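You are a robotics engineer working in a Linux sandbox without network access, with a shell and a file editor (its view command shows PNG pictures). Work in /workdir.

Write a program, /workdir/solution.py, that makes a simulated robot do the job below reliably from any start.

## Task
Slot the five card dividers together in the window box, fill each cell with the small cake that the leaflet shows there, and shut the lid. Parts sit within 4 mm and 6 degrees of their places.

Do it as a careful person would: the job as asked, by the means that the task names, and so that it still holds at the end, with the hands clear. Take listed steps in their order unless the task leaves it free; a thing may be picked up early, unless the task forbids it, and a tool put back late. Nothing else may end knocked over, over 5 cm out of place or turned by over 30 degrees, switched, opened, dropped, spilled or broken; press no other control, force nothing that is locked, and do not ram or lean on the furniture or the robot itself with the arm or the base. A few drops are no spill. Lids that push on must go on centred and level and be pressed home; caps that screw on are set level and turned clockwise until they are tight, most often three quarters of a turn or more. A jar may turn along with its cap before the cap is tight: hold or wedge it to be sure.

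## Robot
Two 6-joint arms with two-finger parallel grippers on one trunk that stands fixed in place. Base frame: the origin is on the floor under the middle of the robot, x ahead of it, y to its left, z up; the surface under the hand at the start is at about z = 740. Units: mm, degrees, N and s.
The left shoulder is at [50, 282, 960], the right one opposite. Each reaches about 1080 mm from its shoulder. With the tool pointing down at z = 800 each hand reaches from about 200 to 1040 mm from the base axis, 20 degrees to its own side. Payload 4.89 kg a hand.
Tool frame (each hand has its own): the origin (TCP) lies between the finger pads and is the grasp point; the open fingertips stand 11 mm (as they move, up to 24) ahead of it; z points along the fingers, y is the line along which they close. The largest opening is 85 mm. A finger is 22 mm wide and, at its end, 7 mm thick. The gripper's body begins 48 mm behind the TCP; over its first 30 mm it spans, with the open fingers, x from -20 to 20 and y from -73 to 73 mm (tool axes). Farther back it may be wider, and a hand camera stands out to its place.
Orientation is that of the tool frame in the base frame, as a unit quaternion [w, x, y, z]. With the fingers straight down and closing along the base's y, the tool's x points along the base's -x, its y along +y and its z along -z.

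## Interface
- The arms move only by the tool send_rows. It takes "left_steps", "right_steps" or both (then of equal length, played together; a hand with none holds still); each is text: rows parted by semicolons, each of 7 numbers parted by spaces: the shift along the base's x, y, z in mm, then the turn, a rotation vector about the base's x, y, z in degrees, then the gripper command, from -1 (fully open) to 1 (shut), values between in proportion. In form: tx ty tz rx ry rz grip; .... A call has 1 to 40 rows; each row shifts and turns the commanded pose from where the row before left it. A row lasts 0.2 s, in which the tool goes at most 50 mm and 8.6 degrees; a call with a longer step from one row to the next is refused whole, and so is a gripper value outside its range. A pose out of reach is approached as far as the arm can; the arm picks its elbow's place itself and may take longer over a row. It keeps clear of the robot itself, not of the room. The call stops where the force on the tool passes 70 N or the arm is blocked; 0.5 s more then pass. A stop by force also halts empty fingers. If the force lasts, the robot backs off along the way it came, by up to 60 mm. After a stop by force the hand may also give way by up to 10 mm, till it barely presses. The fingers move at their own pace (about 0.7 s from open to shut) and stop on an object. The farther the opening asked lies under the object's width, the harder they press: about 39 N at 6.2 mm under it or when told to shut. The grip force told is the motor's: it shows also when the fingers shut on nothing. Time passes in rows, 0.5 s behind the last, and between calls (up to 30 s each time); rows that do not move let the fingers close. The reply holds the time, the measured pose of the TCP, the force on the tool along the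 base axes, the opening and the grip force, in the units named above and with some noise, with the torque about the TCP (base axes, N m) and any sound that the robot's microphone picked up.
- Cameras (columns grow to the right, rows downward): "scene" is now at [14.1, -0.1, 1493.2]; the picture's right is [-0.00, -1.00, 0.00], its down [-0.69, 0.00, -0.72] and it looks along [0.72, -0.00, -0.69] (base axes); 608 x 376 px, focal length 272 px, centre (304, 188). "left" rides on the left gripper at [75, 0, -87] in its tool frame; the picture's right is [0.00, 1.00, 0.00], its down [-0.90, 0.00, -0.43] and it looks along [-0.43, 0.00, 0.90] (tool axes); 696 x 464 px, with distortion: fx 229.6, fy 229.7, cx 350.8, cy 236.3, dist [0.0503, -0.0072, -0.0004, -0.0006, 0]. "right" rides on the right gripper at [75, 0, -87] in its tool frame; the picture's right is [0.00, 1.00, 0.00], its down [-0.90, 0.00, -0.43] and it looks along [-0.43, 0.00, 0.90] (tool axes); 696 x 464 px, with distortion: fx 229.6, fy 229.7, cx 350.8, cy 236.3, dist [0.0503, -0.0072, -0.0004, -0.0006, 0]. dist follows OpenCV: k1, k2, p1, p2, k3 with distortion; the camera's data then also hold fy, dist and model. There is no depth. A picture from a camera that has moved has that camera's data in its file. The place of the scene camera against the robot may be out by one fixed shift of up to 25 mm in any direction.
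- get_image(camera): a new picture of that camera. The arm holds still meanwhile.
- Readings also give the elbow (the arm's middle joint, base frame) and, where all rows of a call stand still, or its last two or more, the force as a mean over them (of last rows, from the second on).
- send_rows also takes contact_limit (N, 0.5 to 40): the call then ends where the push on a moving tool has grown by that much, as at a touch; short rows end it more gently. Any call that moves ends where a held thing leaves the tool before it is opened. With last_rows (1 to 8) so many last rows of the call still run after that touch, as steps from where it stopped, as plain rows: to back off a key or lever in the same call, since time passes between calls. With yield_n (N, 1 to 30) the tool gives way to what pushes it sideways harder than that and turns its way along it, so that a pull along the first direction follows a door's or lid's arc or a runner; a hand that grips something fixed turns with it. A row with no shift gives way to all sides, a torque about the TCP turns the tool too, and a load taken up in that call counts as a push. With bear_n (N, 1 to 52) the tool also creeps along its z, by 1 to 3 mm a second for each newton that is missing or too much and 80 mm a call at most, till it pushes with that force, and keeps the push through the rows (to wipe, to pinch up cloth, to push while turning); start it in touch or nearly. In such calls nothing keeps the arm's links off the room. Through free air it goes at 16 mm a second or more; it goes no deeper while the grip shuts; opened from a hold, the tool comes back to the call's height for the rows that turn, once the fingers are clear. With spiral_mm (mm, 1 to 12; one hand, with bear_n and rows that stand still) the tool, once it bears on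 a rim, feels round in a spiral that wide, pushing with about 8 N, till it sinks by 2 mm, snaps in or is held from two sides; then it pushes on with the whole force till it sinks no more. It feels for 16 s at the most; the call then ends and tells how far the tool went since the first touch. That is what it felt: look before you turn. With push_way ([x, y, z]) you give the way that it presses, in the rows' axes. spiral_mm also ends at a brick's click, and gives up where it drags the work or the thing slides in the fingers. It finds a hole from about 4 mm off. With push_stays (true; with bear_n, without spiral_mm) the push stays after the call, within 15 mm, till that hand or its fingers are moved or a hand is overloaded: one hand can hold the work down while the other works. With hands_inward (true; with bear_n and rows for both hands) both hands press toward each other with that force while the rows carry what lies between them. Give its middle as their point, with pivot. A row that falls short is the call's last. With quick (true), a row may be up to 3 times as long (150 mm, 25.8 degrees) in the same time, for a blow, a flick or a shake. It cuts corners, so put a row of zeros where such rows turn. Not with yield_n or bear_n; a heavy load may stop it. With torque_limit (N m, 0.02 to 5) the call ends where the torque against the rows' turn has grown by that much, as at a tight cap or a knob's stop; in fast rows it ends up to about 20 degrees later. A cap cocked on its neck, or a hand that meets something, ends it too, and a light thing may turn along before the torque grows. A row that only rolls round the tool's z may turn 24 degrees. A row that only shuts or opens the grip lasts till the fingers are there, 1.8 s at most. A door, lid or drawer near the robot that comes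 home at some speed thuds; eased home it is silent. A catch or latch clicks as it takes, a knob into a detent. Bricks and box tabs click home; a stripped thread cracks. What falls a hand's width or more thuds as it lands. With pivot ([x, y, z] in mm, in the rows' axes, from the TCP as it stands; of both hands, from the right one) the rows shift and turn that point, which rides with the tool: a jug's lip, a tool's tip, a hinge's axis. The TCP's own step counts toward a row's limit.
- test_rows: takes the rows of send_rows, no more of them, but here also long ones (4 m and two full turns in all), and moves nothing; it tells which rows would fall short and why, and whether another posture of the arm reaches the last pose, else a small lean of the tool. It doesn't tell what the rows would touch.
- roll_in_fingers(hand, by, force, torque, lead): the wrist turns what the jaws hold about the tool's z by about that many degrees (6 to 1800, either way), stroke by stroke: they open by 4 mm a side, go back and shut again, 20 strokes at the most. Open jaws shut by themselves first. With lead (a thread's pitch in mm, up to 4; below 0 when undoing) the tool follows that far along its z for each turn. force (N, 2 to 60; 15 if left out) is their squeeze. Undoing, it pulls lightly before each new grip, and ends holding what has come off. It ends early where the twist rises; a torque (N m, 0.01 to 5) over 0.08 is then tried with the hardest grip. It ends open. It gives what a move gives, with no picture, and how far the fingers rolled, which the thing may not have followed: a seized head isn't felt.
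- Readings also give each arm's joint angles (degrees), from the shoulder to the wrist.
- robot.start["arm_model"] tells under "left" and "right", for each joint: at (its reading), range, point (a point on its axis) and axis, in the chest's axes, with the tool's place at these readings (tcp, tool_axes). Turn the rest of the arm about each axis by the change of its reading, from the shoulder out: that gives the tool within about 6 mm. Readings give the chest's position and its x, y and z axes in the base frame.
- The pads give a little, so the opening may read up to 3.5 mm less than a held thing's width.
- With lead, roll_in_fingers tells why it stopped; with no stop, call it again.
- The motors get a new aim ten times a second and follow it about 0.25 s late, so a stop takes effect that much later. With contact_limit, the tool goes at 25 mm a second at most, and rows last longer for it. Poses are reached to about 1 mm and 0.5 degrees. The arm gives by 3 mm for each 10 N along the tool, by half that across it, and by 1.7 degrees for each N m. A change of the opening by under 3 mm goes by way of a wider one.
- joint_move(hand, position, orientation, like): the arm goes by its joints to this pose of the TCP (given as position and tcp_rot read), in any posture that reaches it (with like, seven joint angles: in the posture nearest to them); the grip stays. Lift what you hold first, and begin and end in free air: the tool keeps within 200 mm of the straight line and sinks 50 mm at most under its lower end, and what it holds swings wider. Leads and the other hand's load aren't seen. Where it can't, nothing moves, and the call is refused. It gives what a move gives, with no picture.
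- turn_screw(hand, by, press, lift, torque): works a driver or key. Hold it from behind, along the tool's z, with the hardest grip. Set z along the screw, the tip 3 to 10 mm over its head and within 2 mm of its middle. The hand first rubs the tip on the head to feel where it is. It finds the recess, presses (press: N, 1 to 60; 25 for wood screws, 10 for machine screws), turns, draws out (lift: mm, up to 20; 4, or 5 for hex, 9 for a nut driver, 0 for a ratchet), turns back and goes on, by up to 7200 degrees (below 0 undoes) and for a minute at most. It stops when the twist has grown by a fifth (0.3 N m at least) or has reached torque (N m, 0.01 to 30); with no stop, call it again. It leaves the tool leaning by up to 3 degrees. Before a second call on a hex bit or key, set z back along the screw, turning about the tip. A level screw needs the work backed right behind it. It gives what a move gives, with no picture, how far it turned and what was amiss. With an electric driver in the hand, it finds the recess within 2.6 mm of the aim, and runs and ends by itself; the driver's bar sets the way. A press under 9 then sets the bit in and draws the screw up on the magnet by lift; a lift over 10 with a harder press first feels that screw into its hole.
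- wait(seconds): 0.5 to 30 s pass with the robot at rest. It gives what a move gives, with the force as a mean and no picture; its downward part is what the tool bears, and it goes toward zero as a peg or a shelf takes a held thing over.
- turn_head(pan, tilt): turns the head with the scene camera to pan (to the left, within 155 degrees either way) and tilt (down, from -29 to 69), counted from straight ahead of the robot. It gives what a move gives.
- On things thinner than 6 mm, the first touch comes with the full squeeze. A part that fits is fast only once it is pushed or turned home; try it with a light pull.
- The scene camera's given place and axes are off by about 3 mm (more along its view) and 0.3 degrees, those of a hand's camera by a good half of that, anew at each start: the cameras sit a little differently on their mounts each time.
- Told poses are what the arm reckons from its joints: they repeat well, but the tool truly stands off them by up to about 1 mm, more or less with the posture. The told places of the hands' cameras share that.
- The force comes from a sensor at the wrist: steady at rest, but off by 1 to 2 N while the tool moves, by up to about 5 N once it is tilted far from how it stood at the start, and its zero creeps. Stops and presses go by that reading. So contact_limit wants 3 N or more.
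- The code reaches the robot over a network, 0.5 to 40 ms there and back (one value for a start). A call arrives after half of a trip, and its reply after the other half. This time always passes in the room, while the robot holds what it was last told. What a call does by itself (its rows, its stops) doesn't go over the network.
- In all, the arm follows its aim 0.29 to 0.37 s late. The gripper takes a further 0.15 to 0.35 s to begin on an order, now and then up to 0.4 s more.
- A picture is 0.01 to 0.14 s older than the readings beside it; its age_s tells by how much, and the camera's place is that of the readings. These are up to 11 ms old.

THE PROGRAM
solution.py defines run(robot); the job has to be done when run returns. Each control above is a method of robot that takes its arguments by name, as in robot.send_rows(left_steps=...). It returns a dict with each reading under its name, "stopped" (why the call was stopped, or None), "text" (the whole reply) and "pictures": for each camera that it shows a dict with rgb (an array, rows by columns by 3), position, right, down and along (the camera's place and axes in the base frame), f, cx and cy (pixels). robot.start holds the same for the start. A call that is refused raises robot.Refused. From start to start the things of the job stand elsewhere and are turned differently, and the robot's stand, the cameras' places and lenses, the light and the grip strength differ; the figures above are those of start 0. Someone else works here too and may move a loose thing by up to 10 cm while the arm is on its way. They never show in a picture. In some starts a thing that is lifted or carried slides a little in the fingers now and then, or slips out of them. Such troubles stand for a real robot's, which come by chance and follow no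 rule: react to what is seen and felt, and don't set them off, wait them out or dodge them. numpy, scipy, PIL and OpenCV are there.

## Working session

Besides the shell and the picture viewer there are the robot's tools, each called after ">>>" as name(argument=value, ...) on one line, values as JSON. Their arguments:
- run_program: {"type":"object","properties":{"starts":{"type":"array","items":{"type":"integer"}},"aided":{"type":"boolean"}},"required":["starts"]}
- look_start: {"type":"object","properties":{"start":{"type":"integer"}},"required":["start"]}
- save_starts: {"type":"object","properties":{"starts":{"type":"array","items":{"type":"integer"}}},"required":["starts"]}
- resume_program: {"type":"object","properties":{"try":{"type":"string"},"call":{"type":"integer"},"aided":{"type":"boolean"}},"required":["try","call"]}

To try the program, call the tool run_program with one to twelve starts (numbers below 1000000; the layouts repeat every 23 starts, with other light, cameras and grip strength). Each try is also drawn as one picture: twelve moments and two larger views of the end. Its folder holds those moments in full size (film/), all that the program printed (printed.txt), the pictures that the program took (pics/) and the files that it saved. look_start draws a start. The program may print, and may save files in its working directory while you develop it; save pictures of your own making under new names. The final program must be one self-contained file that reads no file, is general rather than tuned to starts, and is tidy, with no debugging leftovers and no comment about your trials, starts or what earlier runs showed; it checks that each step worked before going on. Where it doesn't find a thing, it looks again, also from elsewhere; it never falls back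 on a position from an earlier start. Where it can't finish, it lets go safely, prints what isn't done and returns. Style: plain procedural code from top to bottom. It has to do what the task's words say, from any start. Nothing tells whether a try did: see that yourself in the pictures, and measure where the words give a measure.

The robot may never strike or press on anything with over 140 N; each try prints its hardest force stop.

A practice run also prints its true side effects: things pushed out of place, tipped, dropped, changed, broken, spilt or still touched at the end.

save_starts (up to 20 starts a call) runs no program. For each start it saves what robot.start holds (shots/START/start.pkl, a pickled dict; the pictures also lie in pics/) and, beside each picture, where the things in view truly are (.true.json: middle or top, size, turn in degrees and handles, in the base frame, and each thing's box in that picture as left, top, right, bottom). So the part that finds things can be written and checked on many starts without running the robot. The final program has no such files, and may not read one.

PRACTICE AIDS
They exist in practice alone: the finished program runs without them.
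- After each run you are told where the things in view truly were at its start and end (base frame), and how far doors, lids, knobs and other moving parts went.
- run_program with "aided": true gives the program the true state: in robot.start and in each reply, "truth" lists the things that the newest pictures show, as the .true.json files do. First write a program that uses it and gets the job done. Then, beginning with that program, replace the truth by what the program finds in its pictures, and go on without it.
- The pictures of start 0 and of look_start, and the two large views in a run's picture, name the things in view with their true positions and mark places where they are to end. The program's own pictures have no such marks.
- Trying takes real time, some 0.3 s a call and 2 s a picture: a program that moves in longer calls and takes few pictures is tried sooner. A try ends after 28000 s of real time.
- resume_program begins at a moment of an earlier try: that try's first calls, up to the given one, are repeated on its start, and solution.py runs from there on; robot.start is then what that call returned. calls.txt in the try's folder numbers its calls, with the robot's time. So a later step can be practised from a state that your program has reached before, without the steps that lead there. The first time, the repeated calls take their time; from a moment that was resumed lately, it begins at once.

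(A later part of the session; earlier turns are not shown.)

```bash
cd /workdir; sed -n 1150,1720p solution.py
```

```text
FLIPS = (-360.0, -180.0, 0.0, 180.0, 360.0)


def pinch(frame, tips, grip, width=CARD_THICK):
    """The tool pose that has its fingertips at that height, across the frame's x; grip is (along, flip, pitch)."""
    along, flip, pitch = grip
    return backed([*to_world(frame, (along, 0.0, tips)), frame[2] + flip, pitch], tip_lead(width))


def card_path(card, box, grip, turn, twist):
    """Tool poses that bring a held card over the box askew, under the rim, straight, and down to its seat."""
    tips, frame = CARD_HEIGHT - CARD_GRIP_DEPTH, seat(card, box) + [0.0, 0.0, turn]
    angle, depth = (28.0, 9.0) if card["length"] == SHORT_CARD else (17.0, 7.0)
    askew = frame + [0.0, 0.0, twist * angle]
    return [pinch(askew, RIM_Z + 18 + tips, grip), pinch(askew, RIM_Z - depth + tips, grip),
            pinch(frame, RIM_Z - depth + tips, grip), pinch(frame, FLOOR_Z + tips, grip)]


def plan_way_in(card, hand, grips, box, skip=()):
    """The best of the grips, the card's half turns on the way and the side it goes in askew to; or None."""
    ways = [(grip, turn, twist) for grip in grips for turn in FLIPS for twist in (-1.0, 1.0)]
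    if not ways:
        return None
    paths = np.array([card_path(card, box, *way) for way in ways])
    rooms = room_along(hand, paths, CARD_OPENING, obstacles(("box", card, *skip), box) + wall_blocks(box))
    best = np.argmax(np.minimum(rooms, 8.0) - 0.002 * (abs(paths[:, 3, 3]) + [abs(way[0][1]) for way in ways]))
    return ways[best] if rooms[best] > 2.0 else None


def plan_card(card, box, skip=()):
    """The hand and the grip with which a card gets from the rack into the box; None if there are none."""
    around = obstacles((card, *skip), box)
    alongs = (-20.0, 20.0) if card["length"] == SHORT_CARD else (0.0,)
    for lean in (0.0, 8.0, 16.0, 24.0, 30.0):
        for hand in ("right", "left"):
            grips = combinations(alongs, FLIPS[1:4], sorted({-lean, lean}))
            picks = np.array([pinch(card["frame"], BOARD_Z + CARD_HEIGHT - CARD_GRIP_DEPTH, grip) for grip in grips])
            rooms = room_along(hand, np.stack([picks, raised(picks, 25), raised(picks, 60)], 1), CARD_OPENING, around)
            way = plan_way_in(card, hand, grips[rooms > 2.0], box, skip)
            if way:
                return hand, way[0]
    return None


def drag_path(start, goal, wall, grip, count):
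    """Tool poses that hold a wall (its frame in the box) while the box slides from start to goal."""
    boxes = np.linspace(start, goal, count)
    return np.array([pinch([*to_world(box, (*wall[:2], 0))[:2], box[2] + wall[2]], RIM_Z - WALL_GRIP_DEPTH, grip)
                     for box in boxes])


def plan_drag(start, goal, skip=()):
    """The hand, the wall and the grip with which to slide the box to the goal; None if there are none."""
    ways = [((0.0, WALL / 2 - BOX_Y, 0.0), along) for along in (-110.0, -55.0, 0.0, 55.0, 110.0)]
    ways += [((side * (BOX_X - WALL / 2), 0.0, 90.0), along) for side in (-1, 1) for along in (-30.0, 25.0)]
    ways = [(wall, np.array([along, flip, pitch])) for wall, along in ways for flip in FLIPS
            for pitch in (-30.0, -15.0, 0.0, 15.0, 30.0)]
    paths = np.array([drag_path(start, goal, wall, grip, 9) for wall, grip in ways])
    ends = [np.stack([paths[:, end], raised(paths[:, end], 45.0)], 1) for end in (0, -1)]
    effort = [0.15 * abs(grip[2]) + 0.03 * abs(grip[0]) + 0.04 * abs(wall[0]) for wall, grip in ways]
    best = (-1e3, None)
    for hand in SIDE:
        room = room_along(hand, paths, WALL_OPENING, obstacles(("box", "lid", *skip)))
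        for box, end in zip((start, goal), ends):
            room = np.minimum(room, room_along(hand, end, WALL_OPENING, obstacles(("box", *skip), box)))
            far_walls = clearance(hand, raised(end[:, 0], WALL_GRIP_DEPTH + 8.0), WALL_OPENING, wall_blocks(box))
            room = np.minimum(room, np.where(far_walls > 2.0, 1e3, -1.0))
        scores = np.where(room > 3.0, np.minimum(room, 10.0) - effort, -1e3)
        if scores.max() > best[0]:
            best = (scores.max(), (hand, *ways[scores.argmax()]))
    return best[1]


def lid_path(box, grip, angles, opens):
    """Tool poses that lead the lid through the angles, after one that stands off it.

    The front finger opens it by its skirt. The rear finger shuts it: with its inner face, and later with its tip.
    """
    angles = np.append(angles[0], angles)
    _, ys, zs = lid_point(0.0, LID_LENGTH, -LID_SKIRT * opens, angles).T
    if opens:
        ys, zs = ys + LID_OPENING / 2, zs - np.interp(angles, (20, 40), (2, 10))
    else:
        ys = ys + np.interp(angles, (0, 20, 50, 60), (4, 10, 10, 0)) - LID_OPENING / 2
        zs = zs + np.interp(angles, (0, 10, 20, 50, 60), (1, 0, -4, -5, -13))
    ys[0] += -18.0 if opens else 18.0
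    return np.array([pinch([*to_world(box, (0, y, 0))[:2], box[2]], z, grip, LID_OPENING) for y, z in zip(ys, zs)])


def plan_lid(box, start, goal, skip=()):
    """The hand and the grip with which to lead the lid from one angle to another; None if there are none."""
    grips = combinations((0.0, -50.0, 50.0, -100.0, 100.0), FLIPS, (0.0, -12.0, 12.0, -24.0, 24.0))
    paths = np.array([lid_path(box, grip, np.linspace(start, goal, 6), goal > start) for grip in grips])
    paths = np.concatenate([paths, raised(paths[:, [0, -1]], 30.0)], 1)
    effort, best = 0.3 * abs(grips[:, 2]) + 0.03 * abs(grips[:, 0]) + 0.002 * abs(paths[:, 0, 3]), (-1e3, None)
    for hand in SIDE:
        room = room_along(hand, paths, LID_OPENING, obstacles(("box", "lid", *skip), box))
        scores = np.where(room > 3.0, -effort, -1e3)
        if scores.max() > best[0]:
            best = (scores.max(), (hand, grips[scores.argmax()]))
    return best[1]


# ---------------------------------------------------------------- planning: cakes

CAKE_OPENING, CAKE_WIDTH, CELL_OPENING = 58.0, 39.5, 44.2
CELLS = combinations((-120.0, -60.0, 0.0, 60.0, 120.0), (31.0, -31.0), [FLOOR_Z + CAKE_HEIGHT / 2])
PITCHES, CELL_PITCH, CELL_LIFT = np.arange(-69.0, 43.0, 5.0), 6.0, 11.0
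LEANING, ON_ITS_SIDE = 23.0, 76.0


def cake_poses(middles, turns, beyond):
    """Tool poses for each middle and each (yaw, pitch), with the fingertips so far beyond the middle."""
    poses = [[*middle, *turn] for middle in middles for turn in turns]
    return backed(poses, tip_lead(CAKE_WIDTH) - beyond)


def cake_room(hand, poses, blocks):
    """The clearance for gripping or letting go of a cake at each pose, with the ways there and away."""
    paths = np.stack([poses, backed(poses, 30.0), backed(poses, 70.0), raised(poses, 40.0)], 1)
    return room_along(hand, paths, (CAKE_OPENING,) * 3 + (CAKE_WIDTH,), blocks)


def cake_grips(cake, hands, pitches, beyond, box=None, square=True):
    """The possible grips as (clearance, hand, pose); with square, the fingers close square to a toppled cake's axis."""
    yaws = np.arange(-210.0, 211.0, 15.0)
    if square and 10.0 < tilt_of(cake) < 170.0:
        yaws = np.degrees(np.arctan2(cake["axis"][1], cake["axis"][0])) + np.array(FLIPS)
    poses, blocks = cake_poses([cake["middle"]], combinations(yaws, pitches), beyond), obstacles((cake,), box)
    return [(room, hand, pose) for hand in hands for room, pose in zip(cake_room(hand, poses, blocks), poses)
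            if room > 2.0]


def plain_grips(cake, hands, box=None):
    return cake_grips(cake, hands, [CELL_PITCH], -1.0, box) if tilt_of(cake) < 10.0 else []


def over_cell(cell, box, yaws):
    """Tool poses that hold a cake in a cell with the fingertips just clear of the cards' tops."""
    return cake_poses([to_world(box, CELLS[cell]) + UP * CELL_LIFT], combinations(yaws, [CELL_PITCH]), -1.0)


def cell_pose(hand, cell, box):
    """The pose in which the hand lets a cake down into a cell, its fingers clear of the walls; None if it cannot."""
    poses = over_cell(cell, box, box[2] + np.arange(-405.0, 406.0, 15.0))
    room = room_along(hand, np.stack([poses, raised(poses, 25.0), raised(poses, 50.0)], 1), CELL_OPENING,
                      lid_blocks(box, state["lid"]))
    walls = clearance(hand, poses, CELL_OPENING, wall_blocks(box))
    scores = np.minimum(room, 8.0) + 3.0 * np.minimum(walls, 7.0) - 0.01 * abs(poses[:, 3])
    scores[(room < 3.0) | (walls < 0.0)] = -1e3
    return poses[scores.argmax()] if scores.max() > -1e3 else None


def cell_hands(cell, box):
    return [hand for hand in SIDE if cell_pose(hand, cell, box) is not None]


def plan_filling(cell, cakes):
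    """The cake, the hand and the grip that fill a cell with room to spare and little turning; or None."""
    goals = {hand: cell_pose(hand, cell, state["box"]) for hand in cell_hands(cell, state["box"])}
    ways = [(min(room, 10.0) - 0.04 * abs(pose[3] - goals[hand][3]), cake, hand, pose)
            for cake in cakes for room, hand, pose in plain_grips(cake, goals)]
    return max(ways, key=lambda way: way[0])[1:] if ways else None


def reaches(hand, places, height, spare=12.0):
    """Whether the hand gets over these level places, pointing down."""
    flat = np.reshape(places, (-1, 2))
    poses = np.column_stack([flat, np.full(len(flat), height), np.zeros((len(flat), 2))])
    return (arm_shape(hand, poses)["spare"] > spare).reshape(np.shape(places)[:-1])


def rack_points():
    return np.vstack([to_world(card["frame"], combinations(np.linspace(-1, 1, 7) * card["length"] / 2, [0], [0]))
                      for card in state["cards"]])[:, :2]


def free_spots(cake, boxes):
    """Flat places to set a cake down on, clear of the box in each of its frames, with the room round each."""
    half_x, half_y = BOARD_HALF
    local = combinations(np.arange(25.0 - half_x, half_x, 22.0), np.arange(-half_y - 140, half_y + 140, 22.0), [0])
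    spots = to_world(state["board"], local)
    from_edge = outside(local[:, :2], (-half_x, -half_y), (half_x, half_y))
    spots[:, 2] = np.where(from_edge < 0.0, BOARD_Z, TABLE_Z)
    room = np.linalg.norm(spots[:, None, :2] - rack_points(), axis=-1).min(1) + 5.0
    boxes = np.atleast_2d(boxes)
    room = np.minimum(room, outside(into_frames(boxes, spots), (-BOX_X, -BOX_Y), (BOX_X, BOX_Y)).min(0))
    room = np.minimum(room, outside(into_frames(boxes[[0, -1]], spots), (-BOX_X, 0), (BOX_X, 140.0)).min(0))
    for other in state["cakes"]:
        if other is not cake and other["where"] == "table":
            room = np.minimum(room, np.linalg.norm(spots[:, :2] - other["middle"][:2], axis=1) - 10.0)
    good = (room > 50.0) & ((from_edge < -24.0) | (from_edge > 36.0)) & (abs(spots[:, 1]) < 490.0)
    return spots[good], room[good]


def rest_height(tilt):
    """How high a cake's middle is when it touches the ground tipped by so much."""
    height, radius = np.array(SHAPES["yam"])[:, :2].T
    return float(np.max((CAKE_HEIGHT / 2 - height) * np.cos(np.radians(tilt)) + radius * np.sin(np.radians(tilt))))


def turned_pitches(cake, pose, tilt):
    """The pitches at which a cake gripped in this pose comes to the given tilt."""
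    toward = cake["axis"] @ heading(pose[3])
    senses = (-1.0, 1.0) if tilt_of(cake) > 170.0 else (1.0 if toward >= 0.0 else -1.0,)
    pitches = [pose[4] + sense * (tilt_of(cake) - tilt) for sense in senses]
    return [pitch for pitch in pitches if PITCHES.min() - 1.0 <= pitch <= PITCHES.max() + 1.0]


def next_tilts(cake):
    """The tilts to which one grip can bring a cake on its way to upright, the best first."""
    tilt = tilt_of(cake)
    return (0.0,) if tilt < 40.0 else (0.0, 12.0) if tilt < 112.0 else (ON_ITS_SIDE, ON_ITS_SIDE + 5.0)


def plan_drop(cake, hand, grip, pitch, tilt, boxes, fetchers):
    """Where the hand can set down a cake that it took in the grip, so that it can be dealt with from there."""
    spots, room = free_spots(cake, boxes)
    served = [reaches(fetcher, spots[:, :2], 860.0) for fetcher in SIDE]
    wanted = np.any([near for fetcher, near in zip(SIDE, served) if fetcher in fetchers], 0)
    scores = np.minimum(room, 75.0 if tilt < 40 else 130.0) + 30.0 * np.sum(served, 0) * (tilt < 40)
    scores -= 0.04 * np.linalg.norm(spots - cake["middle"], axis=1) + 0.3 * near_edge(spots)
    spots = spots[np.argsort(-scores)[wanted[np.argsort(-scores)]]] + UP * rest_height(tilt)
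    turns = combinations(grip[3] + np.arange(-360.0, 360.0, 20.0), [pitch])
    axis, offset = (cake["axis"], cake["middle"] - grip[:3]) @ tool_axes(grip)
    blocks = obstacles((cake,))
    for first in range(0, len(spots), 25):
        poses = np.array([[*spot, *turn] for spot in spots[first:first + 25] for turn in turns])
        middles = poses[:, :3].copy()
        poses[:, :3] -= tool_axes(poses) @ offset
        rooms = cake_room(hand, poses, blocks)
        order = np.argsort(0.002 * np.arange(len(poses)) + 0.005 * abs(poses[:, 3] - grip[3]) - np.minimum(rooms, 7.0))
        for index in order[rooms[order] > 2.0][:8]:
            placed = dict(cake, middle=middles[index], axis=tool_axes(poses[index]) @ axis if tilt > 40 else UP)
            if can_go_on(cake, placed, boxes[-1], fetchers):
                return poses[index]
    return None


def can_go_on(cake, placed, box, fetchers):
    """Whether a cake, once set down so, can be fetched or stood up."""
    cakes = state["cakes"]
    state["cakes"] = [other for other in cakes if other is not cake]
    if tilt_of(placed) < 10.0:
        good = len(plain_grips(placed, fetchers, box)) > 0
    else:
        grips = cake_grips(placed, SIDE, PITCHES[::2], 6.0, box)
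        goal = next_tilts(placed)[0]
        good = sum(len(turned_pitches(placed, pose, goal)) for room, _, pose in grips if room > 3.0) > 1
    state["cakes"] = cakes
    return good


def plan_shift(cake, boxes, fetchers):
    """The hand, the grip and the pose to let go in, which move a cake to a free place and turn it toward upright."""
    tilt = tilt_of(cake)
    beyond = 2.0 if tilt < 40.0 else 6.0
    for goal, square in [(goal, True) for goal in (*next_tilts(cake), tilt)] + [(tilt, False)]:
        grips = cake_grips(cake, SIDE, PITCHES, beyond, square=square)
        ways = [(min(room, 7.0) - 0.002 * ((pose[4] + 8) ** 2 + (pitch + 8) ** 2) - 0.004 * abs(pose[3]), hand, pose,
                 pitch) for room, hand, pose in grips for pitch in turned_pitches(cake, pose, goal)]
        tried = set()
        for _, hand, pose, pitch in sorted(ways, key=lambda way: -way[0]):
            if (hand, round(pitch / 12.0)) not in tried and len(tried) < 8:
                tried.add((hand, round(pitch / 12.0)))
                drop = plan_drop(cake, hand, pose, pitch, goal, boxes, fetchers)
                if drop is not None:
                    return hand, pose, drop
    return None


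def surface(cake):
    """Points on the surface of a cake, counted from its middle."""
    heights = np.linspace(0.0, CAKE_HEIGHT, 20)[:, None, None]
    radii = np.interp(heights, (0.0, 18.0, 24.0, CAKE_HEIGHT), (17.0, CAKE_RADIUS, CAKE_RADIUS, 9.0))
    return ((heights - CAKE_HEIGHT / 2) * cake["axis"] + radii * (RING @ cross_axes(cake["axis"]))).reshape(-1, 3)
< truncated lines 277-289 >
...      snug = np.ptp(extent) - 2.0
        tips = middle + along * np.clip(off_centre(cake) @ along, -3.0, 3.0)
        tips = tips + across * (shifts[:, None] + (extent.max() + extent.min()) / 2)
        poses = backed(np.column_stack([tips, np.full(len(tips), yaw), pitches]), tip_lead(snug))
        high = raised(poses, max(FLOOR_Z + CARD_HEIGHT + 1.5 - middle[2], 0.0))
        effort = 8.0 * abs(cake["axis"] @ across) + 0.1 * pitches + 0.1 * abs(shifts) + 0.003 * abs(yaw)
        for hand in SIDE:
            room = clearance(hand, poses, snug, blocks)
            straddles = clearance(hand, poses, snug - 12.0, box_blocks()) < 0.0
            rows = np.flatnonzero(reachable(hand, poses, 8.0) & (room > -1.2) & ~straddles)
            for extra in (0.0, 4.0, 9.0, 15.0) if len(rows) else ():
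                margin = extra + 3.0 - 2.0 * abs(shifts[rows])
                scores = 2.0 * np.minimum(room[rows], 1.5) + 0.4 * np.minimum(margin, 7.0) - effort[rows]
                above = room_along(hand, np.stack([high[rows], raised(high[rows], 45.0)], 1), snug + extra, blocks)
                scores[(above < 0.1) | (margin < -3.0)] = -1e3
                if scores.max() > best[0]:
                    row = rows[scores.argmax()]
                    best = (scores.max(), (hand, poses[row], high[row], snug, snug + extra))
    return best[1]


# ---------------------------------------------------------------- planning: where the box is best worked on

def box_candidates():
    """Frames on the board and clear of the rack in which the arms reach the whole box, with a cost for each."""
    start, (half_x, half_y) = state["box"], BOARD_HALF
    local = combinations(np.arange(40.0 - half_x, half_x - 40, 15.0), np.arange(-half_y, half_y, 15.0), [0])
    frames = np.array([start] + [[x, y, start[2] + turn] for x, y, _ in to_world(state["board"], local)
                                 for turn in np.arange(-200.0, 201.0, 10.0)])
    feet = out_of_frames(frames, combinations((-100, 100), (-45, 45))).reshape(-1, 2)
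    feet = into_frames(state["board"][None], feet).reshape(len(frames), -1, 2)
    frames = frames[outside(feet, -BOARD_HALF, BOARD_HALF).max(1) < 0.0]
    cells = np.array([reaches(hand, out_of_frames(frames, CELLS), 860.0) for hand in SIDE])
    frames, cells = frames[cells.any(0).all(1)], cells[:, cells.any(0).all(1)]
    shift = np.linalg.norm(frames[:, :2] - start[:2], axis=1) + 2.0 * abs(frames[:, 2] - start[2])
    lid_in_the_way = np.minimum(1.0 + np.sin(np.radians(frames[:, 2])), 1.0)
    ways_in = out_of_frames(frames, CELLS - (0.0, 70.0, 0.0))
    costs = 0.003 * shift + 0.6 * (shift > 0.0) + 8.0 * lid_in_the_way + 0.03 * near_edge(ways_in).mean(1)
    for card in cards_at("rack"):
        places = out_of_frames(frames, [(card["slot"], 0.0)])[:, 0]
        yaws, needed = frames[:, 2] + seat(card, np.zeros(3))[2], np.full(len(frames), 1e4)
        for pitch in (24.0, -24.0, 16.0, -16.0, 8.0, -8.0, 0.0):
            poses = np.column_stack([places, np.full(len(frames), 850.0), yaws, np.full(len(frames), pitch)])
            needed[arm_shape("right", poses)["spare"] > 30.0] = abs(pitch)
        shaded = outside(into_frames(frames, [card["frame"]])[:, 0], (-BOX_X, 0), (BOX_X, 140.0)) < 40.0
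        costs += 0.008 * needed + 1e3 * shaded
    return frames[costs < 50.0], cells[:, costs < 50.0], costs[costs < 50.0]


def swept(frames, points):
    """How near the box comes to each point (columns) as it slides to each frame (rows)."""
    return np.min([outside(into_frames(state["box"] + part * (frames - state["box"]), points), (-BOX_X, -BOX_Y),
                           (BOX_X, BOX_Y)) for part in np.linspace(0.0, 1.0, 19)], 0)


def workable(box):
    """Whether the cards, the cakes and the lid could all be handled with the box in this frame."""
    cards = cards_at("rack", "lost")
    return (all(cell_hands(cell, box) for cell in range(len(CELLS))) and plan_lid(box, LID_OPEN, 0.0, state["cakes"])
            and all(plan_card(card, box, state["cakes"] + cards[:index]) for index, card in enumerate(cards)))


def plan_box():
    """The frame to work on the box in and the cakes to clear away first, with the least extra handling; or None."""
    frames, cells, costs = box_candidates()
    cakes = cakes_at("table")
    places = np.reshape([cake["middle"][:2] for cake in cakes], (-1, 2))
    now = state["box"][None]
    near_rack = swept(frames, rack_points())
    costs += 1e3 * (near_rack < np.minimum(14.0, swept(now, rack_points()) - 1.0)).any(1)
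    shaded = outside(into_frames(frames, places), (-BOX_X, BOX_Y), (BOX_X, 300.0)) < 25.0
    blocking = (swept(frames, places) < np.minimum(40.0, swept(now, places) - 1.0)) | shaded
    for index, cake in enumerate(cakes):
        if not cake_grips(cake, SIDE, PITCHES[::2], 2.0):
            costs += 1e3 * blocking[:, index]
        if tilt_of(cake) < 10.0:
            own = [cell for cell, kind in enumerate(state["kinds"]) if kind == cake["kind"]]
            near = np.array([reaches(hand, cake["middle"][:2], 860.0) for hand in SIDE])
            direct = cells[near][:, :, own].any(0).mean(1) if own else 1.0
            costs += np.where(blocking[:, index], 1.2, 1.0 - direct)
    for index in [index for index in np.argsort(costs)[:400] if costs[index] < 500.0][::3][:40]:
        box, first = frames[index], [cake for cake, flag in zip(cakes, blocking[index]) if flag]
        if workable(box) and (np.allclose(box, state["box"]) or plan_drag(state["box"], box, first)):
            return box, first
    return None


# ---------------------------------------------------------------- looking round

CAMERA, SIGHT = np.array([75.0, 0.0, -87.0]), np.array([-0.26, 0.0, 0.966])
SURVEYS = (((740, 380, 1010, 0, 10), (890, 380, 1010, 0, 10), (880, 120, 1010, 0, 10), (740, 120, 1010, 0, 10)),
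           ((700, 470, 980, 30, 0), (880, 470, 980, 30, 25), (930, 250, 980, -30, 25), (900, 20, 980, -40, 25),
            (720, 20, 980, -60, 5), (680, 250, 980, 0, 0)))


def look(hand):
    """A picture by the hand's camera, taken once the arm has come to rest."""
    rest(hand)
    shot = state["robot"].get_image(camera=hand)["pictures"][hand]
    return make_view(hand, shot, measured(hand), opening(hand))


def viewpoints(target, distances, yaws, pitches):
    """Tool poses whose camera faces a point, whether each hand can take them, and whether the lid is in between."""
    choices = combinations(distances, yaws, pitches)
    poses = np.column_stack([np.zeros((len(choices), 3)), choices[:, 1:]])
    sights = tool_axes(poses) @ SIGHT * choices[:, :1]
    poses[:, :3] = target - sights - tool_axes(poses) @ CAMERA
    lines = target - sights[:, None] * np.linspace(0.15, 1.0, 30)[:, None]
    good = {hand: room_along(hand, poses[:, None], 85.0, obstacles()) > 15.0 for hand in SIDE}
    return poses, good, gaps(lines, 12.0, lid_blocks(state["box"], state["lid"])) < 0.0


def views_of(target, distance, count, hands=tuple(SIDE)):
    """Pictures of a point: one from as steeply above as can be, the others from directions far apart."""
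    poses, good, hidden = viewpoints(target, [distance], np.arange(-150.0, 151.0, 30.0), (-15.0, 0.0, 15.0, 25.0))
    hand = max(hands, key=lambda hand: good[hand].sum())
    if not good[hand].any():
        raise Trouble("no hand gets a view of %s" % np.round(target))
    costs = 0.001 * abs(poses[:, 3]) + 0.5 * hidden + 1e3 * ~good[hand]
    ways, views = tool_axes(poses) @ SIGHT, []
    merits, apart = -3.0 * ways[:, 2], np.full(len(poses), 2.0)
    for _ in range(count):
        best = np.argmax(merits - costs)
        travel(hand, poses[best], None if state["held"][hand] else 85.0)
        views.append(look(hand))
        merits = apart = np.minimum(apart, np.linalg.norm(ways - ways[best], axis=1))
    return views


def survey(stations):
    """Pictures of the table by both hands, from these poses of the left hand and their mirror images."""
    views = []
    for hand, side in SIDE.items():
        own = []
        for station in stations:
            pose = within_reach(hand, np.multiply(station, (1, side, 1, side, 1)))
            while clearance(hand, pose, 85.0, room_blocks())[0] < 25.0:
                pose[:2] -= (5.0, 15.0)
            travel(hand, pose, 85.0)
            own.append(look(hand))
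        if hand not in state["white"]:
            calibrate_camera(hand, own)
        views += own
    return views


def read_leaflet():
    """Notes which kind of cake the leaflet shows in each cell. Tells whether it could be read."""
    foot = np.array([*state["board"][:2] + (395.0, -100.0), TABLE_Z + 20.0])
    poses, good, hidden = viewpoints(foot, np.arange(340.0, 700.0, 40.0), np.arange(-45.0, 46.0, 7.5),
                                     np.arange(15.0, 46.0, 5.0))
    costs = np.linalg.norm(poses[:, :3] - foot, axis=1) + 2.0 * abs(poses[:, 3]) + 500.0 * hidden
    costs, readings = costs + 1e6 * ~(good["left"] | good["right"]), []
    while costs.min() < 1e6 and len(readings) < 8 and min(readings, default=[1.0])[0] > 0.1:
        best = costs.argmin()
        hand = "right" if good["right"][best] else "left"
        travel(hand, poses[best], 85.0)
        readings.append(min(map(read_panel, leaflet_panels(look(hand))), default=(1e3, [])))
        costs += 400.0 * (np.linalg.norm(poses[:, :3] - poses[best, :3], axis=1) < 100.0)
    miss, kinds = min(readings, default=(1e3, []))
    state["kinds"] = kinds if miss < 0.17 else []
    return miss < 0.17


def settled(views, cake):
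    """A nearly upright cake stands on the board or on the table, or it leans on the board's edge."""
    if tilt_of(cake) > 45.0:
        return cake
    local = to_frame(state["board"], cake["middle"])[:2]
    beyond = abs(local) - BOARD_HALF
    ways = [(ground(cake["middle"]) + CAKE_HEIGHT / 2, UP)]
    if -8.0 < beyond.max() < 30.0:
        outward = turn_z(state["board"][2])[:2, beyond.argmax()] * np.sign(local[beyond.argmax()])
        ways = [(TABLE_Z + CAKE_HEIGHT / 2, UP), (BOARD_Z + CAKE_HEIGHT / 2, UP),
                (TABLE_Z + rest_height(LEANING), leaned(LEANING * outward))]
    near = nearest_views(views, cake["middle"], 4)
    fits = [fit_level(near, dict(cake, middle=np.append(cake["middle"][:2], z), axis=axis)) for z, axis in ways]
    return max(fits, key=lambda fit: fit["quality"])


def note_cakes(views):
    """Notes the cakes that are not yet in their cells. Tells whether all ten are known."""
    state["cakes"] = cakes = cakes_at("cell")
    found = [settled(views, cake) for cake in find_cakes(views)]
    for cake in sorted(found, key=lambda cake: cake["kind"] is None):
        if len(cakes) < len(CELLS) and (cake["kind"] is None or sum(cake["kind"] == c["kind"] for c in cakes) < 2):
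            cakes.append(cake)
    return len(cakes) == len(CELLS)


def look_round():
    """Finds the board, the box, the cards and the cakes, from more places if need be. Tells whether it saw all."""
    views = []
    for stations in SURVEYS:
        views += survey(stations)
        board = state["board"] if "board" in state else find_board(views)
        box = find_box(views)
        if board is None or box is None:
            continue
        state["board"] = board
        note_box(box)
        note_lid(views)
        state["cards"] = state["cards"] or find_cards(views)
        if state["cards"] and note_cakes(views):
            return True
    if not state["cards"]:
        raise Trouble("the box and the dividers are not all to be seen")
    return False


def note_box(box):
    """Notes where the box stands, and with it the cakes in it."""
    old = state.get("box", box)
    state["box"] = np.array([*box[:2], old[2] + wrap(box[2] - old[2])])
    for cake in cakes_at("cell", "astray"):
        cake["middle"] = to_world(box, to_frame(old, cake["middle"]))


def follow_box(views, spread=4.0):
    """Corrects the box's place from its rim in these views."""
    box, quality = fit_frame(views, rim_pairs(), state["box"], spread, spread / 3.0)
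    if quality < 0.27:
        raise Trouble("the box is not where it was")
    note_box(box)


def box_stays(hand, view):
    """Tells whether the box is where it was. If not, the hand finds it anew from higher up, with what it holds."""
    try:
        follow_box([view])
        return True
    except Trouble:
        glide(hand, [within_reach(hand, raised(state["pose"][hand], RIM_Z + 170.0 - state["pose"][hand][2]))])
    views = views_of(to_world(state["box"], (0, 0, RIM_Z)), 290.0, 2, [hand])
    box = find_box(views)
    if box is None or np.linalg.norm(box[:2] - state["box"][:2]) + abs(wrap(box[2] - state["box"][2])) < 2.0:
        raise Trouble("the box is not to be seen")
    note_box(box)
    note_lid(views)
    if state["lid"] < LID_OPEN:
        raise Trouble("the lid is in the way")
    return False


def carried(cake, pose):
    """A held cake as it lies when the tool is in this pose."""
    turn = tool_axes(pose) @ tool_axes(cake["grip"]).T
    return dict(cake, middle=pose[:3] + turn @ (cake["middle"] - cake["grip"][:3]), axis=turn @ cake["axis"])


def note_card(card, views):
    """Notes from the brown edge of its top whether a card is in its seat, loose beside or above it, or not there."""
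    home, top, end = seat(card, state["box"]), FLOOR_Z + CARD_HEIGHT, card["length"] / 2 - 8.0
    view = min(views, key=lambda view: abs(to_frame(home, view["place"])[1]))
    far = -np.copysign(CARD_THICK / 2, to_frame(home, view["place"])[1])
    red, blue, _ = tones(view)
    pairs, short = edge((-end, far, top), (end, far, top), (0, -0.8 * far, 0), end / 20), card["length"] == SHORT_CARD
    frame, quality = fit_frame([dict(view, grey=red - blue)], pairs, home, 6.0, 14.0 if short else 6.0)
    beside = not short and abs(to_frame(home, to_world(frame, pairs[[0, -1], 0]))[:, 1] - far / 5).max() > 3.8
    if card["where"] != "box":
        card["where"] = "lost" if quality < 0.18 else "loose" if beside or card["proud"] > 7.0 else "box"
    loose = card["where"] == "loose" and beside
    card["off"] = (frame - home) * (loose, loose, loose or short) * (quality >= 0.18)


def nearest_cell(cake):
    return int(np.argmin(np.linalg.norm(to_world(state["box"], CELLS) - cake["middle"], axis=1)))


def off_centre(cake):
    """The level way from a cake to the middle of its cell; for a stray, on a little, to make room by the walls."""
    middle = CELLS[nearest_cell(cake)] * ((0.98, 0.92, 1.0) if cake["where"] == "astray" else 1.0)
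    return (to_world(state["box"], middle) - cake["middle"]) * (1.0, 1.0, 0.0)


def note_standing(cake, views):
    """Notes just where a cake stands in its cell, or that it stands there no more."""
    near = nearest_views(views, cake["middle"], 4)
    upright = fit_level(near, cake, 5.0)
    toppled = fit_colour(near, upright, True)
    cake["middle"] = upright["middle"]
    if upright["quality"] < 0.3 or (tilt_of(toppled) > 45.0 and toppled["quality"] > upright["quality"] + 0.05):
```

```bash
cd /workdir; sed -n 1720,2050p solution.py
```

```text
    if upright["quality"] < 0.3 or (tilt_of(toppled) > 45.0 and toppled["quality"] > upright["quality"] + 0.05):
        cake["where"] = "lost"


def note_stray(cake, views):
    """Notes a cake found in the box: as in its place if it stands upright in a finished cell of its kind."""
    state["cakes"].append(cake)
    if cake["middle"][2] > CELLS[0, 2] + 8.0:
        return
    cake["middle"][2] = CELLS[0, 2] + 2.0
    if tilt_of(cake) < 45.0:
        cake.update(middle=cake["middle"] - 2.0 * UP, axis=UP)
        cake.update(fit_level(nearest_views(views, cake["middle"], 4), cake, 3.0), cell=nearest_cell(cake))
        if len(cards_at("box")) == len(state["cards"]) and state["kinds"][cake["cell"]] == cake["kind"]:
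            cake["where"] = "cell"


def look_into_box():
    """Notes how the cards and the cakes lie in the box."""
    views = [views_of(to_world(state["box"], (x, 0.0, RIM_Z - 12.0)), 190.0, 1)[0] for x in (-90.0, 0.0, 90.0)]
    follow_box(views)
    for card in cards_at("box", "loose", "lost"):
        note_card(card, views)
    views += views_of(to_world(state["box"], (0.0, 0.0, RIM_Z - 12.0)), 230.0, 3)[1:]
    for cake in cakes_at("cell"):
        note_standing(cake, views)
    state["cakes"] = cakes_at("table", "cell")
    for cake in find_strays(views):
        note_stray(cake, views)


def lid_angle(views):
    """How far the lid stands open: roughly from its dark skirt and front bar, finely from where the window begins."""
    def shown(along, above, weights, angle, shift=0.0):
        points = lid_point(np.linspace(-130, 130, 14)[:, None], along, above, angle) + [0.0, shift, 0.0]
        return share(views, "lid", to_world(state["box"], points)).mean(0) @ weights - 0.03 * abs(shift)

    skirt = (119, 125, 131, 131, 131, 136, 136, 110), (0, 0, 0, -9, -17, 4, -23, 3), (1, 1, 1, 1, 1, -1, -1, -1)
    angles = np.arange(0.0, 166.0, 1.5)
    rough = max(angles, key=lambda angle: shown(*skirt, angle))
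    quality, fine = max((shown((120, 124, 128, 111), 0, (1, 1, 1, -3), angle, shift), angle)
                        for angle in angles[abs(angles - rough) < 11.0] for shift in np.arange(-6.0, 6.1, 1.5))
    return fine if quality > 1.5 else rough


def note_lid(views):
    """Notes whether the lid has been knocked from where it rests."""
    angle = lid_angle(views)
    state["lid"] = angle if abs(angle - LID_OPEN) > 15.0 else LID_OPEN


def inspect(cake):
    """Looks at a cake on the table from three sides, and notes how it lies and of which kind it is."""
    views = views_of(cake["middle"], 220.0, 3)
    cake["where"] = "sought"
    found = [fit for fit in find_cakes(views, cake["middle"]) if apart_from(fit["middle"], cakes_at("table"))]
    if found:
        nearest = min(found, key=lambda fit: np.linalg.norm(fit["middle"] - cake["middle"]))
        cake.update(settled(views, nearest))
    cake["where"] = "table"
    if not found:
        raise Trouble("a cake is not where it was")


# ---------------------------------------------------------------- handling the cakes

def release(hand, width):
    set_opening(hand, width)
    state["load"][hand] = state["held"][hand] = None


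def follow_cake(cake, hand):
    """How far the cake stands from where it was noted, as far as this hand's camera can tell."""
    view = look(hand)
    seen = fit_level([view], cake, 6.0) if cake["kind"] else fit_cup([view], cake["middle"])
    shift, sight = seen["middle"] - cake["middle"], cake["middle"] - view["place"]
    if tilt_of(cake) > 10.0 or np.linalg.norm(sight[:2]) > -sight[2]:
        across = view["tool"][1][:, 1]
        shift = across * (shift @ across) * (cake["kind"] is not None)
    if np.linalg.norm(shift) > 9.0 or seen["quality"] < (0.25 if cake["kind"] else -1.0):
        raise Trouble("a cake is not where it was")
    cake["middle"] = cake["middle"] + shift
    return np.append(shift, (0.0, 0.0))


def note_held(cake, hand, grip):
    cake["where"], cake["grip"] = "hand", grip
    state["held"][hand] = cake
    state["load"][hand] = np.array([[*(cake["middle"] - grip[:3]) @ tool_axes(grip), 25.0]])


def close_on_cake(hand, widths, wide):
    """Closes the fingers to one width after the other till they hold something gently. Tells whether they do."""
    for width in widths:
        set_opening(hand, width)
        if holds(hand):
            return True
        set_opening(hand, wide)
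    return False


def lift_cake(cake, hand):
    grip = state["pose"][hand]
    if not close_on_cake(hand, CAKE_WIDTH - np.arange(3.0), CAKE_OPENING):
        raise Trouble("the fingers closed on no cake")
    note_held(cake, hand, grip)
    glide(hand, [raised(grip, 40.0)], 14.0)


def take_cake(cake, hand, grip):
    travel(hand, backed(grip, 70.0), CAKE_OPENING)
    for back in (30.0, 0.0):
        grip = grip + follow_cake(cake, hand)
        glide(hand, [backed(grip, back)], 12.0)
    lift_cake(cake, hand)


def put_cake(cake, hand, drop):
    """Sets the held cake down on the table or the board."""
    travel(hand, raised(drop, 40.0))
    glide(hand, [raised(drop, 8.0)], 12.0)
    feel(hand, drop, 4.0, 1.5)
    placed = carried(cake, drop)
    cake.update(where="table", middle=placed["middle"], axis=UP if placed["axis"][2] > 0.77 else placed["axis"])
    release(hand, CAKE_OPENING)
    glide(hand, [backed(state["pose"][hand], 70.0)], 14.0)


def return_cake(cake, hand):
    """Sets the held cake on a free place, as it lay when it was taken."""
    glide(hand, [raised(state["pose"][hand], max(0.0, RIM_Z + 58.0 - state["pose"][hand][2]))], 10.0)
    drop = plan_drop(cake, hand, cake["grip"], cake["grip"][4], tilt_of(cake), [state["box"]], SIDE)
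    put_cake(cake, hand, cake["grip"] if drop is None else drop)


def shift_cake(cake, boxes, fetchers=tuple(SIDE)):
    """Moves a cake to a free place clear of the box's frames, and turns it toward upright on the way."""
    inspect(cake)
    plan = plan_shift(cake, boxes, fetchers)
    if plan is None:
        raise Trouble("a cake lies where no hand can take it")
    hand, grip, drop = plan
    take_cake(cake, hand, grip)
    put_cake(cake, hand, drop)
    inspect(cake)


def stand_cakes_up():
    for _ in range(4 * len(CELLS)):
        toppled = [cake for cake in cakes_at("table") if tilt_of(cake) > 10.0]
        if not toppled:
            return
        shift_cake(min(toppled, key=tilt_of), [state["box"]])
    raise Trouble("the toppled cakes do not stay upright")


def lower_cake(cake, hand, cell):
    """Sets the held cake in the middle of its cell."""
    for _ in range(3):
        pose = cell_pose(hand, cell, state["box"])
        if pose is None:
            raise Trouble("a cell is out of reach")
        turn = pose[3] - state["box"][2]
        travel(hand, raised(pose, 50.0))
        view = look(hand)
        if box_stays(hand, view):
            break
    else:
        raise Trouble("the box does not stay in its place")
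    take_measured_pose(hand)
    held = carried(cake, state["pose"][hand])
    seen = fit_level([view], held, 4.0)
    slide = (seen["middle"] - held["middle"]) @ heading(pose[3])
    if seen["quality"] < 0.2 or abs(slide) > 3.5:
        raise Trouble("the cake has slid in the fingers or out of them")
    pose = over_cell(cell, state["box"], [state["box"][2] + turn])[0]
    pose[:3] -= heading(pose[3]) * (slide - np.clip(0.4 * slide, -0.6, 0.6))
    glide(hand, [raised(pose, 50.0), raised(pose, 20.0)], 10.0)
    if feel(hand, pose, 4.0, 2.0) and state["pose"][hand][2] > pose[2] + 4.0:
        glide(hand, [raised(pose, 50.0)], 10.0)
        raise Trouble("the cake does not go down into its cell")
    cake.update(where="cell", cell=cell, middle=to_world(state["box"], CELLS[cell]), axis=UP)
    release(hand, CELL_OPENING)
    glide(hand, [raised(pose, 10.0)], 4.0)
    glide(hand, [raised(pose, 50.0)], 14.0)
    if fit_level([look(hand)], cake, 4.0)["quality"] < 0.15:
        raise Trouble("the cake is not to be seen in its cell")


def fill_cell(cell):
    """Brings a cake of the kind that the leaflet shows to a cell, by way of the table if one hand cannot."""
    for _ in range(4):
        if any(cake["cell"] == cell for cake in cakes_at("cell")):
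            return
        stand_cakes_up()
        hands = cell_hands(cell, state["box"])
        cakes = [cake for cake in cakes_at("table") if cake["kind"] == state["kinds"][cell]]
        if not cakes or not hands:
            raise Trouble("no %s cake can be brought to its cell" % state["kinds"][cell])
        plan = plan_filling(cell, cakes)
        if plan:
            cake, hand, grip = plan
            take_cake(cake, hand, grip)
            lower_cake(cake, hand, cell)
        else:
            shift_cake(cakes[0], [state["box"]], hands)
    raise Trouble("no cake gets within reach of its cell")


# ---------------------------------------------------------------- handling the box and the cards

def drag_box(goal):
    """Slides the box by a wall to the goal."""
    plan = plan_drag(state["box"], goal)
    if plan is None:
        raise Trouble("no hand can slide the box")
    hand, wall, grip = plan
    travel(hand, raised(drag_path(state["box"], goal, wall, grip, 2)[0], 45.0), WALL_OPENING)
    follow_box([look(hand)])
    path = drag_path(state["box"], goal, wall, grip, 21)
    glide(hand, [raised(path[0], 45.0), raised(path[0], 18.0)], 12.0)
    if feel(hand, path[0], 5.0, 3.0):
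        raise Trouble("the fingers do not get over the box's wall")
    set_opening(hand, 0.0)
    if not holds(hand):
        raise Trouble("the fingers closed on no wall")
    glide(hand, path[1:], 10.0, 3.0)
    note_box(goal)
    set_opening(hand, WALL_OPENING)
    glide(hand, [raised(path[-1], 45.0)], 12.0)
    follow_box([look(hand)], 9.0)


def bring_box_near():
    """Slides the box to where the arms reach all of it, after clearing the cakes out of its way."""
    for _ in range(3):
        plan = plan_box()
        if plan is None:
            raise Trouble("there is no place at which the arms reach the whole box")
        goal, blocking = plan
        if np.allclose(goal, state["box"]):
            return
        for cake in blocking:
            shift_cake(cake, np.linspace(state["box"], goal, 16))
        drag_box(goal)
        if workable(state["box"]):
            return
    raise Trouble("the box does not get within reach")


def pick_card(card, hand, grip, frame, foot):
    """Pinches a card that stands in this frame with its foot at that height, and lifts it."""
    pose = pinch(frame, foot + CARD_HEIGHT - CARD_GRIP_DEPTH, grip)
    set_opening(hand, CARD_OPENING)
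    travel(hand, raised(pose, 60.0))
    glide(hand, [raised(pose, 18.0)], 14.0)
    if feel(hand, pose, 5.0, 3.0):
        raise Trouble("the fingers do not get over a divider")
    set_opening(hand, 0.0)
    if not holds(hand):
        raise Trouble("the fingers closed on no divider")
    spine = to_world(frame, combinations(np.linspace(-0.46, 0.46, 13) * card["length"], [0], [foot + 14]))
    card.update(where="hand", grip=grip,
                balls=np.column_stack([(spine - pose[:3]) @ tool_axes(pose), np.full(len(spine), 14.0)]))
    state["held"][hand], state["load"][hand] = card, card["balls"]
    glide(hand, [raised(pose, 20.0)], 5.0)
    glide(hand, [raised(pose, 60.0)], 14.0)


def take_card(card, hand, grip):
    """Takes a card from where it stands: in or beside the rack, or loose in the box."""
    top = BOARD_Z + CARD_HEIGHT
    if card["where"] == "loose":
        frame = seat(card, state["box"]) + card["off"] + [0.0, 0.0, plan_way_in(card, hand, [grip], state["box"])[1]]
        pick_card(card, hand, grip, frame, FLOOR_Z + card["proud"] - 5.0)
        return
    if "grip" in card and card["where"] == "rack":
        views = views_of(to_world(card["frame"], (0.0, 0.0, top)), 230.0, 3)
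        card["frame"][:2] = fit_frame(views, card_pairs(card["length"], top), card["frame"], 8.0, 0.5)[0][:2]
    travel(hand, raised(pinch(card["frame"], top - CARD_GRIP_DEPTH, grip), 60.0), CARD_OPENING + 22.0)
    frame, quality = fit_frame([look(hand)], card_pairs(card["length"], top, False), card["frame"], 4.0, 0.5)
    if quality < 0.1:
        raise Trouble("a divider is not where it was")
    card["frame"][:2] = to_world(card["frame"], to_frame(card["frame"], frame) * (0, 1, 0))[:2]
    pick_card(card, hand, grip, card["frame"], BOARD_Z)


def sink(hand, home, lift, limit=5.0, step=1.5, enough=4.0):
    """Feels its way down between edges, if need be from a little to either side. Tells how far it stays short."""
    def shortfall(offset):
        goal = home + np.append(offset * heading(home[3] + 90.0), (0.0, 0.0))
        glide(hand, [raised(state["pose"][hand], home[2] + lift - state["pose"][hand][2]), raised(goal, lift)], 6.0)
        feel(hand, raised(goal, -2.0), limit, step)
        if state["held"][hand] is not None and not holds(hand):
            raise Trouble("the divider has slipped from the fingers")
        return measured(hand)[0][2] - home[2]

    shortfalls = {}
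    for offset in (0.0, 0.9, -0.9, 1.8, -1.8, 2.7, -2.7):
        shortfalls[offset] = shortfall(offset)
        if shortfalls[offset] < enough:
            return shortfalls[offset]
    return shortfall(min(shortfalls, key=lambda offset: shortfalls[offset] + 0.5 * abs(offset)))


def return_card(card, hand):
    """Presses the held card level on the board beside its rack, however it hangs in the fingers, and lets go."""
    aside = 13.0 if card["length"] == SHORT_CARD else -13.0
    frame = np.array([*to_world(card["rack"], (0.0, aside, 0.0))[:2], card["rack"][2]])
    pose = pinch(frame, BOARD_Z + CARD_HEIGHT - CARD_GRIP_DEPTH, card["grip"])
    state["load"][hand] = np.vstack([card["balls"], card["balls"] + (0.0, 0.0, 25.0, 0.0)])
    glide(hand, [raised(state["pose"][hand], max(0.0, RIM_Z + 80.0 - state["pose"][hand][2]))], 10.0)
    travel(hand, raised(pose, 60.0))
    feel(hand, raised(pose, -12.0), 12.0, 1.5)
    card.update(where="rack", frame=frame)
    release(hand, CARD_OPENING)
    glide(hand, [raised(state["pose"][hand], 25.0)], 5.0)
    glide(hand, [raised(pose, 60.0)], 12.0)


def lower_card(card, hand, grip):
    """Brings the held card askew under the rim, turns it straight and feels it down into its slots."""
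    for _ in range(3):
        way = plan_way_in(card, hand, [grip], state["box"])
        if way is None:
            raise Trouble("a divider's seat is out of reach")
        travel(hand, card_path(card, state["box"], *way)[0])
        if box_stays(hand, look(hand)):
            break
    else:
        raise Trouble("the box does not stay in its place")
```

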